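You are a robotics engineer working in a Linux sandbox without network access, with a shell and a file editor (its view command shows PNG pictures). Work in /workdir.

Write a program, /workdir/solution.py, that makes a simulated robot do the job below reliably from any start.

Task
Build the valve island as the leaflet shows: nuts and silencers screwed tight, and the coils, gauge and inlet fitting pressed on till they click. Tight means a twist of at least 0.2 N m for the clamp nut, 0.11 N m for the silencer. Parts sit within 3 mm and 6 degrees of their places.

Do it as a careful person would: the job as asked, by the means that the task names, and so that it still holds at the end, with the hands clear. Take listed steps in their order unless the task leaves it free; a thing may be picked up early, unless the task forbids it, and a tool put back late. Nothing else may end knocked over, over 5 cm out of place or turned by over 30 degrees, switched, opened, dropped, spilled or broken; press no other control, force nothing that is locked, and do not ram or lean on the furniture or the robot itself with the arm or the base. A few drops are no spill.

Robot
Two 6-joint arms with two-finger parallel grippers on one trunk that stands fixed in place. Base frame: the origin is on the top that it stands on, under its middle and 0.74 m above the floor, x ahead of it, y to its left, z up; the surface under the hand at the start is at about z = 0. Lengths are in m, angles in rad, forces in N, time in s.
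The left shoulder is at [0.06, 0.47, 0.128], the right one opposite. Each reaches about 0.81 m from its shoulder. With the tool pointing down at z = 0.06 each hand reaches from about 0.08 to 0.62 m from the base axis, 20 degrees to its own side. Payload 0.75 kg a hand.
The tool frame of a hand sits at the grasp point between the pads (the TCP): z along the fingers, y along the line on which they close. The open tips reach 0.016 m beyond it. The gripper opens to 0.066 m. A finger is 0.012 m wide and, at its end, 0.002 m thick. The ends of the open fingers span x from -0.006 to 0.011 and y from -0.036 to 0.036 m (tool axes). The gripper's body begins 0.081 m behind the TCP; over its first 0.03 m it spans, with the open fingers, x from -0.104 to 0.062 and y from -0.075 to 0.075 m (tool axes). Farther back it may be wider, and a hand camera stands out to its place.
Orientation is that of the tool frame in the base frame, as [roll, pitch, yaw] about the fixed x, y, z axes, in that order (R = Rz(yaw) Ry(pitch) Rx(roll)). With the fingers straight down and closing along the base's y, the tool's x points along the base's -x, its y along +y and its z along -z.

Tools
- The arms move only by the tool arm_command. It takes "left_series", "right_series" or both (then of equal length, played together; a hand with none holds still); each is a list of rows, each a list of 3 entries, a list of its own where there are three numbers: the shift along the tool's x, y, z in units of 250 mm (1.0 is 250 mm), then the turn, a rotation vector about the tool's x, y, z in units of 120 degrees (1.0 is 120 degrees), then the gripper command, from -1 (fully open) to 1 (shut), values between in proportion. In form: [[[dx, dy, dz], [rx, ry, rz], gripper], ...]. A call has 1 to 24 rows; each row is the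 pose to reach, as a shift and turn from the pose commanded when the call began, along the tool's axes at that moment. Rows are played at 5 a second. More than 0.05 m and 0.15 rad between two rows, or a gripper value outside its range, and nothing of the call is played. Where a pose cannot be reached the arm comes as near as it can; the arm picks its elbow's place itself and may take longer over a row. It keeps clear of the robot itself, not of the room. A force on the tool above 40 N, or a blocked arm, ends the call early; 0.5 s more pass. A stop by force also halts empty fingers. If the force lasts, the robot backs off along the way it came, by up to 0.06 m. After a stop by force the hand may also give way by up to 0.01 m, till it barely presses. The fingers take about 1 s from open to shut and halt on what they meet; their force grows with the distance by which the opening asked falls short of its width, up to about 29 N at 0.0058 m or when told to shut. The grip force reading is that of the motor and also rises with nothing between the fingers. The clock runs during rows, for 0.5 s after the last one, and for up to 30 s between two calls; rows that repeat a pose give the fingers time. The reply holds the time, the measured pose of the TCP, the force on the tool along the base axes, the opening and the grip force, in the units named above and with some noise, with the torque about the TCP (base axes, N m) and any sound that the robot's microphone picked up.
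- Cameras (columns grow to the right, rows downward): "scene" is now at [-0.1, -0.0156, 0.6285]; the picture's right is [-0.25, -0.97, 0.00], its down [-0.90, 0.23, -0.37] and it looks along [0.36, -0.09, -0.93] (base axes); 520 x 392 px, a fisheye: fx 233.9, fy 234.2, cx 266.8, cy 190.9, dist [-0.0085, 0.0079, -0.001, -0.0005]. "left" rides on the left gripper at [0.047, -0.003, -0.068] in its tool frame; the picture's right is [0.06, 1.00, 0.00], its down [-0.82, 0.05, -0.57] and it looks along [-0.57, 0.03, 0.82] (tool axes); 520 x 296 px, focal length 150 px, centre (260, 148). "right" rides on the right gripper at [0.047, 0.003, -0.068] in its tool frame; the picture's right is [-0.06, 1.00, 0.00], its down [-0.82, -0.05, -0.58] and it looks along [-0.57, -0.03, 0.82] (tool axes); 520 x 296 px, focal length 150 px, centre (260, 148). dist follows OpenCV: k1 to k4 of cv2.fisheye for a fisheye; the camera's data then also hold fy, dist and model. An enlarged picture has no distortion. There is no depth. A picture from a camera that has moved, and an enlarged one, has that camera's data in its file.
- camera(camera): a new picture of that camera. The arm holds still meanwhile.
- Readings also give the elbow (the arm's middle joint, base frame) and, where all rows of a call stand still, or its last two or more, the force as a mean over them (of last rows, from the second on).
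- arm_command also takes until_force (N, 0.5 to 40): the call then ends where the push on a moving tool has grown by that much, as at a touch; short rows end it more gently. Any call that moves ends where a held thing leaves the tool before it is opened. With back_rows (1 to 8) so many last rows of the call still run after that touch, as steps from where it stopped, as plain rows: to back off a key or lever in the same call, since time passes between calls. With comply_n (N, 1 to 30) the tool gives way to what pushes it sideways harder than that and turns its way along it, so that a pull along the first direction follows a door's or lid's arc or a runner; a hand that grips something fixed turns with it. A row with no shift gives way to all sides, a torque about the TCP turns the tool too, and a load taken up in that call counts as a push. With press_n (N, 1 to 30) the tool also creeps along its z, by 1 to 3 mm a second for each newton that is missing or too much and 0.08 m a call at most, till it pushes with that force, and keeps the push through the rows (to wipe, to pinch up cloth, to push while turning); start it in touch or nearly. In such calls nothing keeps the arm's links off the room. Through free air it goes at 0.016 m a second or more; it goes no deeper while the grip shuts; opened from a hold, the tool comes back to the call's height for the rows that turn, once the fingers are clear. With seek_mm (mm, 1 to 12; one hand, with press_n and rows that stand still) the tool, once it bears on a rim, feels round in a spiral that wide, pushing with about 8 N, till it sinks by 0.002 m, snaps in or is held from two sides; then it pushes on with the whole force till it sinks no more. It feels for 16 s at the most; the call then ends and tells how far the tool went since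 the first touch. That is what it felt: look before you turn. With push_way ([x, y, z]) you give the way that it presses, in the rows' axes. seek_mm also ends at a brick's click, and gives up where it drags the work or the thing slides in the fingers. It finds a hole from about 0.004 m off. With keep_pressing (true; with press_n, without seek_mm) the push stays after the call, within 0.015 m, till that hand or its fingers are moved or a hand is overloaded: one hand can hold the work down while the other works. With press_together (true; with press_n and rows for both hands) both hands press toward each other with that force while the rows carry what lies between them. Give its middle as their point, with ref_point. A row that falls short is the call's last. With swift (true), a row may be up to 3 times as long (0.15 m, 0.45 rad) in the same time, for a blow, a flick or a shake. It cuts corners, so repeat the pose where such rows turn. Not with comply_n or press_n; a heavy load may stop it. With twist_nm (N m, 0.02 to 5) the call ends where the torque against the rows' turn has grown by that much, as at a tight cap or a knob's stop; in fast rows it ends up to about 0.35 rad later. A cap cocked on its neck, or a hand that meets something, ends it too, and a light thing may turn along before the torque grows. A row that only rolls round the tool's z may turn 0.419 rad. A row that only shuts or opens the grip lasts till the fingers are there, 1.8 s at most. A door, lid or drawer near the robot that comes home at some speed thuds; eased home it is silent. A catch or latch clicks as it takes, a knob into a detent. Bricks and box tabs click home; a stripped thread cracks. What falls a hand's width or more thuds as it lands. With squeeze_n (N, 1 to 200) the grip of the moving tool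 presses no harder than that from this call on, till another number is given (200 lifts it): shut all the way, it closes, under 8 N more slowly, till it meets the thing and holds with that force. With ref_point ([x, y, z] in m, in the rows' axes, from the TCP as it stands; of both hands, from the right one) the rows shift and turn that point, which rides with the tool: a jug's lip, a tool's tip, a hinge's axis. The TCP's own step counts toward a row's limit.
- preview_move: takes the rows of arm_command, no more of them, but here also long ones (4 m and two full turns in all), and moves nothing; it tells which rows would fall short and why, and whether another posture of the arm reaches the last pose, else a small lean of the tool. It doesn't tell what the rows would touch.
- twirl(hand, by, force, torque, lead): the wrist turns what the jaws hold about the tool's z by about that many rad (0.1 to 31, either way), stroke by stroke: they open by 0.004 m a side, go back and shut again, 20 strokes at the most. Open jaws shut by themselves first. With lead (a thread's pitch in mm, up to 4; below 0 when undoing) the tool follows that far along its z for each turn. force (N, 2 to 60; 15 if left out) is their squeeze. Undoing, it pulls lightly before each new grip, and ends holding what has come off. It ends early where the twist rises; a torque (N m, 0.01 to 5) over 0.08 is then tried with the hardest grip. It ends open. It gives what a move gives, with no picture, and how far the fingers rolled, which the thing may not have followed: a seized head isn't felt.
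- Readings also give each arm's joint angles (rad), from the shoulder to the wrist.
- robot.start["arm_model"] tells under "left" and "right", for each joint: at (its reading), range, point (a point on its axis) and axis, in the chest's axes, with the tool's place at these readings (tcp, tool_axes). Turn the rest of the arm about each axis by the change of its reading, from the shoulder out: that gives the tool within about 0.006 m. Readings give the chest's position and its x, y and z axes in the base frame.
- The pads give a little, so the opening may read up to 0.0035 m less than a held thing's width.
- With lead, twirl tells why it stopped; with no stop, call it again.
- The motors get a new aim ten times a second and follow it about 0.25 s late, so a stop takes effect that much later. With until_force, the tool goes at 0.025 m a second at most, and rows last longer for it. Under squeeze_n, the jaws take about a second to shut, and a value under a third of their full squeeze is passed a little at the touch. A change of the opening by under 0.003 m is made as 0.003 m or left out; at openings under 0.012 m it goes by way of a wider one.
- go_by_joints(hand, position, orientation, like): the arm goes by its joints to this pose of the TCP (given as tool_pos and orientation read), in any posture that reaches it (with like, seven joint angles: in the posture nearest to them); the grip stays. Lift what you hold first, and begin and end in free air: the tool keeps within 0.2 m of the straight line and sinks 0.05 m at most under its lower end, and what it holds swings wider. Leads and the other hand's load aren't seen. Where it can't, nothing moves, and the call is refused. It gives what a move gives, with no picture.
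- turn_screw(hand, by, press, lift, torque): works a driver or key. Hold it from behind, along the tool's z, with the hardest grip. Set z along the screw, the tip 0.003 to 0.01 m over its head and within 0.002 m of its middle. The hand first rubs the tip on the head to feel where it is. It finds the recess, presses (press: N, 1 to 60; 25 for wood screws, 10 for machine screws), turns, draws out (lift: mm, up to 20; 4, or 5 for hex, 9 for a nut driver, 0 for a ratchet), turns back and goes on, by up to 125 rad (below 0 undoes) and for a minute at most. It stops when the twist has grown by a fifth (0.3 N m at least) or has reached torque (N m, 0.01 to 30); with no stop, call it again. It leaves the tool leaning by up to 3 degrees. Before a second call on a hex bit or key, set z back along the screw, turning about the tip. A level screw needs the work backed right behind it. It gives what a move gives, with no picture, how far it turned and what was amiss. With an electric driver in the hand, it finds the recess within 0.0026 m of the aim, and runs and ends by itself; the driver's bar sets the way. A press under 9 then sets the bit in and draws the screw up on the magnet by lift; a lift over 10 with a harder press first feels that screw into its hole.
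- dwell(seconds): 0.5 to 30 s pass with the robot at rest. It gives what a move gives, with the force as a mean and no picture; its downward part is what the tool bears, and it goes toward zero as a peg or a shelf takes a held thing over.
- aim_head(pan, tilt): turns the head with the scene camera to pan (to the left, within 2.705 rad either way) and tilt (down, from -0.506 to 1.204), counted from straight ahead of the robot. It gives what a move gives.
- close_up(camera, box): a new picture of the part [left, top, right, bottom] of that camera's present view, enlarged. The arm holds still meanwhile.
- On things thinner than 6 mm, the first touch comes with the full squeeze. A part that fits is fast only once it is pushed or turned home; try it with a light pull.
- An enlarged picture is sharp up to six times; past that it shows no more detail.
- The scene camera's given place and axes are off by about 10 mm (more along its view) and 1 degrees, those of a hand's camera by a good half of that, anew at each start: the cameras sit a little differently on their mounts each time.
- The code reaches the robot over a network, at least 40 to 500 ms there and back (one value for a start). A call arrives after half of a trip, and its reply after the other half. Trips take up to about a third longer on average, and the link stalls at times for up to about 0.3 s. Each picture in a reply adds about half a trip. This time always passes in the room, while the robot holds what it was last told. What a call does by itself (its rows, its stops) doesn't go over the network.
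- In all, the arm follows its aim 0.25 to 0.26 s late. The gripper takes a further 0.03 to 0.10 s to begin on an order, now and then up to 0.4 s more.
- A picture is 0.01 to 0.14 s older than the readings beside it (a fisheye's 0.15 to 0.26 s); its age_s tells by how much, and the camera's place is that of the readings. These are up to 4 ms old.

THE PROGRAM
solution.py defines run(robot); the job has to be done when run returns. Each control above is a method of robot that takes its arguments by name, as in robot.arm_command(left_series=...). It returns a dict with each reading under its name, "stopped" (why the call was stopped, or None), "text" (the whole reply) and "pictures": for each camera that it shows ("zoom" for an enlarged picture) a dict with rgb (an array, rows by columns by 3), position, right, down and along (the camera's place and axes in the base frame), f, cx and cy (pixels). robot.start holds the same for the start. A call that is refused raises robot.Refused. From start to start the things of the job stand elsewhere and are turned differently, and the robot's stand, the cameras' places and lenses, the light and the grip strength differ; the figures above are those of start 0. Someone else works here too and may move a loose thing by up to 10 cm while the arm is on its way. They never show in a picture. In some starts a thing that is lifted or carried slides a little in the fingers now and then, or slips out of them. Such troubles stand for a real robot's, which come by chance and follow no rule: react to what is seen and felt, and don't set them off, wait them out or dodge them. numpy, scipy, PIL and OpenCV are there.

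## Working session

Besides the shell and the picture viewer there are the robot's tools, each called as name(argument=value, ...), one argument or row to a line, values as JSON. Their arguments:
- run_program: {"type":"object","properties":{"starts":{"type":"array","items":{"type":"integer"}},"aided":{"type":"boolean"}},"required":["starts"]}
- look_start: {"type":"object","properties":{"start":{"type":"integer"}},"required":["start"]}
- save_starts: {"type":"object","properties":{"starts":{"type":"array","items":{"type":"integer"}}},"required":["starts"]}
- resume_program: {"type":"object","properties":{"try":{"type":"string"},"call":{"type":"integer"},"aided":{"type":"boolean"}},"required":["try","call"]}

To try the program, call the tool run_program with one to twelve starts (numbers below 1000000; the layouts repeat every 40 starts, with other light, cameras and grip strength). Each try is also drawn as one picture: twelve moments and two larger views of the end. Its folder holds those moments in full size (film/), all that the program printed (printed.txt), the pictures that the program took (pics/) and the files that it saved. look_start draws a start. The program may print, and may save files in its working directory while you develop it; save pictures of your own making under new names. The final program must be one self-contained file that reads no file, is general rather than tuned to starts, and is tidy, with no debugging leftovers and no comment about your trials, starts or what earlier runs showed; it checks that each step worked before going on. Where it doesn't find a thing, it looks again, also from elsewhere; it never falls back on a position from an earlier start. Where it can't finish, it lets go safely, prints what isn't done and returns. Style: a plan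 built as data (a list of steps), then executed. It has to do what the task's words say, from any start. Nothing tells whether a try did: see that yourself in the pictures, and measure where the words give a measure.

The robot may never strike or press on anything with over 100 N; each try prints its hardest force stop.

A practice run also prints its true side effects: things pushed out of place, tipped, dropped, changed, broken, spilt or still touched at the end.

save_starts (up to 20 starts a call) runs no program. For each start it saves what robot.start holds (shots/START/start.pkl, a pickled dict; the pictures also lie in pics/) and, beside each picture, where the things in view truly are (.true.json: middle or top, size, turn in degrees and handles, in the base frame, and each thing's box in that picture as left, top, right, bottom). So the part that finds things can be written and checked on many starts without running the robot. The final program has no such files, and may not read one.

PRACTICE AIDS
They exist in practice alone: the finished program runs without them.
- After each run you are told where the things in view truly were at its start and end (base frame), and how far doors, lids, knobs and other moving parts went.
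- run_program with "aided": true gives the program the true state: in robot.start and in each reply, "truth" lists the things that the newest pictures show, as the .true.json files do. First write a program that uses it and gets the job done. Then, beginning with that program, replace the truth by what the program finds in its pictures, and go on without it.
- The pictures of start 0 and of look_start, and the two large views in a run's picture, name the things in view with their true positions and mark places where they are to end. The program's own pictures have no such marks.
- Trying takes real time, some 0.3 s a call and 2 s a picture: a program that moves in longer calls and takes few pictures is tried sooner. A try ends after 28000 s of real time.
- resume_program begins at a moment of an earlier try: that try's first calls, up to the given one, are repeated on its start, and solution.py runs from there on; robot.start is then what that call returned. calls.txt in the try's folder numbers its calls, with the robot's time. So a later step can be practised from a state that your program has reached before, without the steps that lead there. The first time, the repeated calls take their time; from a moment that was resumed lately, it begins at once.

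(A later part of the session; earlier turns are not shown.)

```bash
cd /workdir; cat runs/018_start1/log.txt | grep -v -e 'turned' -e '\] back' -e 'tighten' -e calibrated | cut -c1-190 | sed -n 1,140p
```

```text
[197 0s] hop seal plate left cost 0.62 legs 1 slant 0.0 checked 24 [246.71 333.24  14.66   0.54  -0.86  89.43] -> [260.47   5.55  32.38   0.     0.    89.02]
[200 433s] part seal plate 0.9 [-5.73 -0.06 -0.07] low 14.1
[200 433s] hop seal plate left cost 0.62 legs 1 slant 0.0 checked 18 [240.94 333.19  14.86   1.22  -0.27  89.23] -> [260.47   5.55  32.38   0.     0.    89.02]
[202 438s] at grasp [-0.42 -0.09 -0.02 -0.22  0.09 -0.2 ]
[203 439s] gripped 23.1 24.0 33.1
[206 445s] held 0.93 [-0.66 -0.17  0.34] [ 0.38 -0.67 -0.  ]
[206 445s] island 0.74 884.55 [-0.53 -0.13 -1.09] [ 0.22 -0.66  0.05]
[206 445s] off [ 0.6  -1.82 35.54 -0.21  0.32 -0.18]
[208 449s] settled 1 [ 0.34 -0.79 18.32 -0.29  0.17  0.13]
[209 449s] held 0.89 [-0.06 -0.06 -0.08] [0.31 0.12 0.08]
[209 449s] island 0.76 728.39 [-0.3  -0.11 -1.02] [ 0.15 -0.67  0.02]
[209 449s] off [ 0.02 -0.88 18.31 -0.17  0.39  0.05]
[210 451s] settled 1 [ 0.35 -0.38 17.84 -0.16  0.3   0.07]
[211 453s] lowered to 11.3 [ 0.3   0.73  9.14  0.23 -0.23 -0.43] [-3.2, 5.6, -0.1]
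[212 454s] lowered to -1.5 [-0.18  0.04  0.24  0.02 -0.36  0.03] [-1.7, 0.7, 10.4]
[216 459s] island 0.75 1042.19 [-0.6  -0.16 -0.94] [ 0.19 -0.5   0.03]
[216 459s] part seal plate 0.92 [ 0.08 -0.07 -0.92] low 30.32
[216 459s] RESULT seal plate 0.92 [ 0.24  0.34 -0.76  0.2  -0.29  0.11]
[216 459s] saved real 116 cpu 1
[216 459s] hop seal plate left cost 0.62 legs 1 slant 0.0 checked 2 [245.86 284.69  14.65   0.45  -0.81  89.28] -> [259.79 -34.45  32.38   0.     0.    89.02]
[218 463s] part seal plate 0.93 [-4.96 -0.17 -0.37] low 13.81
[218 463s] hop seal plate left cost 0.62 legs 1 slant 0.0 checked 2 [240.85 284.51  14.85   1.06   0.06  89.28] -> [259.79 -34.45  32.38   0.     0.    89.02]
[221 469s] at grasp [-1.49 -1.41 -1.    0.32 -0.29 -0.08]
[222 470s] gripped 23.1 24.0 32.8
[224 475s] held 0.92 [-0.5  -0.15 -0.31] [ 1.05 -1.27 -0.15]
[224 475s] island 0.79 695.37 [ 0.17 -0.42 -1.29] [ 0.09 -0.42  0.04]
[224 475s] off [ 0.51 -0.75 35.38 -1.27  0.73 -0.01]
[228 482s] settled 3 [ 0.49 -0.13 17.46  0.35 -0.73  0.07]
[229 482s] held 0.92 [-0.07  0.06  0.06] [ 0.35  0.07 -0.05]
[229 482s] island 0.83 591.65 [ 0.01 -0.74 -1.2 ] [-0.05 -0.44  0.  ]
[229 482s] off [ 0.56 -0.55 17.23  0.45 -0.51  0.15]
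[231 486s] settled 2 [ 0.56 -0.23 16.81 -0.01 -0.72  0.01]
[232 487s] lowered to 11.3 [-0.36 -0.72 16.66 -0.11 -0.02 -0.18] [1.3, -5.6, 8.0]
[233 489s] lowered to 8.3 [ 0.13 -0.03 10.06  0.02 -0.1   0.22] [1.5, 1.9, 3.4]
[234 491s] lowered to -1.5 [ 0.25 -0.13  0.29  0.16 -0.45  0.14] [-0.3, 1.6, 14.3]
[238 496s] island 0.76 1241.89 [-0.21 -0.43 -1.44] [ 0.14 -0.47  0.05]
[238 496s] part seal plate 0.91 [ 0.14 -0.1  -1.36] low 29.73
[238 496s] RESULT seal plate 0.91 [ 0.16  0.51 -0.85  0.19  0.09  0.04]
[238 496s] saved real 144 cpu 2
[238 496s] hop seal plate left cost 2.0 legs 1 slant 15.0 checked 10 [245.05 236.31  14.57   0.64  -0.53  89.32] -> [259.11 -74.44  32.38  -0.    -0.   -90.98]
[240 501s] part seal plate 0.9 [-4.51  0.64 -0.36] low 13.84
[240 501s] hop seal plate left cost 2.02 legs 1 slant 15.0 checked 7 [240.52 236.96  14.75   1.    -0.38  89.22] -> [259.11 -74.44  32.38  -0.    -0.   -90.98]
[243 507s] at grasp [-0.01 -0.78 -1.9   0.05 -0.12 -0.08]
[244 508s] at grasp [-0.22 -0.49 -0.5   0.1  -0.14  0.13]
[245 509s] gripped 23.1 24.0 32.8
[249 519s] held 0.87 [-0.25 -0.27  2.26] [ 0.11 -1.99  0.12]
[249 519s] island 0.84 716.99 [ 1.3  -0.04 -2.02] [0.36 0.16 0.05]
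[249 519s] off [-0.96 -0.65 29.08 -1.65  0.5  -0.43]
[253 526s] settled 3 [ 0.33 -0.1  20.67 -0.06 -0.23 -0.13]
[254 526s] held 0.89 [-0.1   0.05 -0.06] [0.43 0.55 0.1 ]
[254 526s] island 0.83 659.94 [ 1.47 -0.15 -1.71] [0.42 0.56 0.12]
[254 526s] off [ 0.59  0.96 20.86  1.02  0.24 -0.19]
[258 532s] settled 4 [ 0.16 -1.01 20.34 -0.18 -0.38  0.27]
[259 535s] lowered to 11.3 [ 2.55 -0.26 18.59  0.19 -0.95  0.14] [0.1, -2.1, 6.6]
[260 537s] lowered to 8.3 [ 3.01  0.23 18.34  0.47 -1.09 -0.11] [0.0, -6.9, 11.9]
[261 543s]    > arm_command {'press_n': 8, 'seek_mm': 4} the left tool went since the first touch: [-0.002, 0.004, -0.0178] | stopped in row 2 (left hand): it sank and bears again, or is hel
[262 544s]    > arm_command {'until_force': 1} stopped in row 4 (left hand): the force on the tool changed by as much as was asked
[262 544s] pushed 1 [1.3, -2.7, 1.6] [251.38 -73.95  49.77]
[263 546s] lowered to -1.5 [-0.32 -1.18  0.5  -0.03  0.2  -0.16] [-2.5, 9.5, 3.9]
[267 551s] island 0.77 1134.14 [ 1.32 -0.15 -1.58] [-0.09 -0.04  0.06]
[267 551s] part seal plate 0.91 [ 1.11 -0.53 -1.2 ] low 29.02
[267 551s] RESULT seal plate 0.91 [ 0.18  0.04 -0.82 -1.55  1.22 -0.08]
[267 551s] saved real 202 cpu 3
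[267 551s] hop seal plate left cost 9.91 legs 2 slant 0.0 checked 87 [244.12 187.98  14.53   0.49  -0.55  89.31] -> [130. -30.  -0.   0.   0. -30.]
[270 561s] part seal plate 0.94 [-3.53  0.55 -0.32] low 13.67
[270 561s] hop seal plate left cost 9.91 legs 2 slant 0.0 checked 74 [240.55 188.53  14.91   1.18   0.14  89.26] -> [130. -30.  -0.   0.   0. -30.]
[272 566s] at grasp [ 0.11 -1.12 -0.41  0.27 -0.02  0.08]
[273 567s] gripped 23.1 24.0 32.6
[276 575s] held 0.89 [ 0.01 -0.23 -0.59] [ 0.41 -1.22 -0.09]
[277 577s] lowered to -2.5 [ 1.34  0.79 -0.    0.19 -0.25 -0.28] [-1.1, 5.4, 9.0]
[279 581s] hop seal plate right cost 0.46 legs 1 slant 0.0 checked 14 [131.55 -29.99  -0.     0.12  -0.3  -30.28] -> [ 258.43 -114.44   32.38   -0.     -0.    -90.98]
[284 595s] part seal plate 0.74 [ 1.73  1.97 -1.71] low -1.78
[284 595s] hop seal plate right cost 0.45 legs 1 slant 0.0 checked 12 [133.27 -28.02  -0.08   0.06  -0.14 -30.58] -> [ 258.43 -114.44   32.38   -0.     -0.    -90.98]
[287 601s] at grasp [ 0.33 -0.49 -0.87  0.32  0.29 -0.34]
[288 603s] gripped 23.1 24.0 33.0
[290 608s] held 0.89 [-0.19  0.08 -0.13] [-0.37  0.   -1.78]
[290 608s] island 0.78 1098.42 [ 0.09 -0.7  -1.03] [-0.03 -0.19 -0.2 ]
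[290 608s] off [ 0.06  0.94 34.9  -0.7   0.89  1.32]
[293 613s] settled 2 [ 0.11 -0.54 18.25 -0.2  -0.22  0.13]
[294 613s] held 0.9 [-0.05 -0.02  0.03] [0.56 0.13 0.16]
[294 613s] island 0.82 876.27 [ 0.02 -0.77 -1.1 ] [ 0.06  0.1  -0.23]
[294 613s] off [ 0.42 -0.08 18.17  0.02 -0.84 -0.02]
[294 613s] settled 0 [ 0.42 -0.08 18.17  0.02 -0.84 -0.02]
[295 615s] lowered to 11.3 [-0.17 -0.87 11.48 -0.1  -0.29  0.06] [-0.4, 0.3, 1.8]
[296 617s] lowered to -1.5 [-0.26 -0.04  0.08 -0.04 -0.08  0.14] [0.4, 1.3, 8.7]
[300 622s] island 0.77 1392.26 [ 0.01 -0.42 -0.91] [-0.07 -0.2  -0.19]
[300 622s] part seal plate 0.92 [ 0.27  0.07 -0.8 ] low 29.97
[300 622s] RESULT seal plate 0.92 [ 0.02  0.32 -0.91  0.94 -0.07 -0.26]
[300 622s] saved real 244 cpu 6
[300 622s] hop blue valve right cost 1.05 legs 1 slant 0.0 checked 31 [92.41 30.54  0.52  0.95 -0.18 13.66] -> [260.47   5.55  38.38  -0.    -0.   -90.98]
[302 628s] part blue valve 0.8 [ 0.12  3.83 -4.66] low -4.79
[302 628s] hop blue valve right cost 0.96 legs 1 slant 0.0 checked 14 [92.14 33.36  0.65 -1.03  0.87 13.88] -> [260.47   5.55  38.38  -0.    -0.   -90.98]
[303 630s]    > arm_command {} right hand out of reach, approached as far as the arm can: row 4 (row 4: the arm would meet the robot's body; short by 0.01 m and 0.0 rad)
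[305 633s]    > arm_command {} right hand out of reach, approached as far as the arm can: row 2 (row 2: the arm would meet the robot's body; short by 0.008 m and 0.0 rad)
[305 633s] at grasp [ 1.23 -0.71 -8.32 -0.54  1.01  0.24]
[306 634s]    > arm_command {} right hand out of reach, approached as far as the arm can: row 1 (row 1: the arm would meet the robot's body; short by 0.003 m and 0.0 rad)
[306 634s] at grasp [ 1.13 -0.74 -8.13 -0.54  0.95  0.25]
[306 634s] SETBACK the fingers did not get down beside the blue valve
[307 636s] hop blue valve left cost 1.11 legs 1 slant 0.0 checked 34 [92.14 33.36  0.65 -1.03  0.87 13.88] -> [260.47   5.55  38.38  -0.    -0.   -90.98]
[311 649s] part blue valve 0.84 [-2.33 -4.7  -4.97] low -4.62
[311 649s] hop blue valve left cost 1.47 legs 1 slant 0.0 checked 22 [90.27 28.95  0.29 -0.54 -0.15 13.82] -> [260.47   5.55  38.38  -0.    -0.   -90.98]
[314 654s]    > arm_command {} left hand out of reach, approached as far as the arm can: row 4 (row 4: the arm would meet the robot's body; short by 0.004 m and 0.0 rad)
[314 654s] at grasp [ 0.15  0.85 -5.56 -0.06  0.73 -0.02]
[315 655s]    > arm_command {} left hand out of reach, approached as far as the arm can: row 1 (row 1: the arm would meet the robot's body; short by 0.004 m and 0.0 rad)
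[315 655s] at grasp [ 0.44  0.93 -4.76 -0.05  0.74 -0.25]
[315 655s] SETBACK the fingers did not get down beside the blue valve
[316 657s] hop blue valve left cost 1.99 legs 1 slant 0.0 checked 69 [90.27 28.95  0.29 -0.54 -0.15 13.82] -> [260.47   5.55  38.38  -0.    -0.   -90.98]
[319 664s] part blue valve 0.88 [ 0.4   0.9  -3.68] low -3.61
[319 664s] hop blue valve left cost 1.92 legs 1 slant 0.0 checked 2 [90.57 29.89  0.23 -0.42  0.05 13.32] -> [260.47   5.55  38.38  -0.    -0.   -90.98]
[322 670s] at grasp [ 0.29 -0.95  0.05 -0.19  0.08  0.07]
[323 671s] gripped 57.6 58.0 32.5
[327 679s] held 0.87 [ 0.58 -0.38 -1.85] [0.   0.33 0.18]
[327 679s] island 0.77 779.33 [-0.61 -0.09 -2.11] [-0.32 -0.    0.11]
[327 679s] off [-1.34  0.54 28.71 -0.11  1.03 -0.24]
[331 687s] settled 3 [-0.   -0.11 12.03 -0.06  0.07  0.02]
[332 687s] held 0.88 [ 0.14  0.04 -0.26] [0.05 0.09 0.07]
[332 687s] island 0.76 731.29 [-0.73  0.04 -1.35] [-0.31 -0.63  0.16]
[332 687s] off [-0.23  0.9  11.6  -0.67  0.16 -0.13]
[333 689s] settled 1 [-0.11  0.67 11.46 -0.34  0.25 -0.01]
[334 690s] lowered to 5.3 [ 0.75 -0.13  7.44 -0.07 -0.17 -0.19] [0.3, -0.5, 1.0]
[335 692s] lowered to 2.3 [ 0.79  0.08  3.22  0.05 -0.11 -0.17] [0.5, -1.8, 1.2]
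[336 693s] lowered to -1.5 [ 0.67  0.07  0.11  0.06 -0.11 -0.14] [0.9, -0.6, 6.1]
[340 697s] island 0.75 1491.93 [-0.55 -0.16 -1.84] [-0.2  -0.43  0.11]
[340 697s] part blue valve 0.82 [ 0.88 -0.7  -2.41] low 34.62
[340 697s] RESULT blue valve 0.82 [ 0.75  0.42 -1.81 -0.46  0.62  0.03]
[340 697s] saved real 291 cpu 8
[340 697s] hop red valve right cost 0.18 legs 1 slant 0.0 checked 2 [164.44 -77.05   0.31   0.59  -0.2  -45.68] -> [259.79 -34.45  38.38  -0.    -0.   -90.98]
[344 710s] part red valve 0.88 [-0.37  2.29 -3.75] low -4.0
[344 710s] hop red valve right cost 0.19 legs 1 slant 0.0 checked 2 [163.48 -75.31   0.57  -0.99   0.52 -45.97] -> [259.79 -34.45  38.38  -0.    -0.   -90.98]
[346 714s] at grasp [-1.64 -0.37 -0.12  0.06 -0.1   0.26]
[347 716s] gripped 23.4 24.0 33.2
[349 720s] held 0.82 [-0.11 -0.06 -1.06] [ 0.03 -0.79  0.52]
[349 720s] island 0.67 1442.7 [ 1.09 -0.2  -1.  ] [-0.09 -0.23 -0.11]
[349 720s] off [ 1.41  1.04 30.67  0.36 -0.37 -0.58]
[354 730s] settled 4 [-0.84  0.64 12.98  0.07 -0.01 -0.01]
[355 730s] held 0.83 [ 0.01 -0.06  0.03] [-0.04  0.1   0.17]
[355 730s] island 0.7 1152.92 [ 1.17 -0.19 -0.71] [ 0.25 -0.35 -0.11]
[355 730s] off [-0.75  1.17 12.61 -0.16 -0.3  -0.2 ]
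[358 736s] settled 3 [-0.09  0.31 13.76 -0.14 -0.46  0.28]
[359 738s] lowered to 5.3 [-0.21 -0.39  4.89 -0.11  0.08 -0.16] [-1.6, -1.8, 0.6]
```

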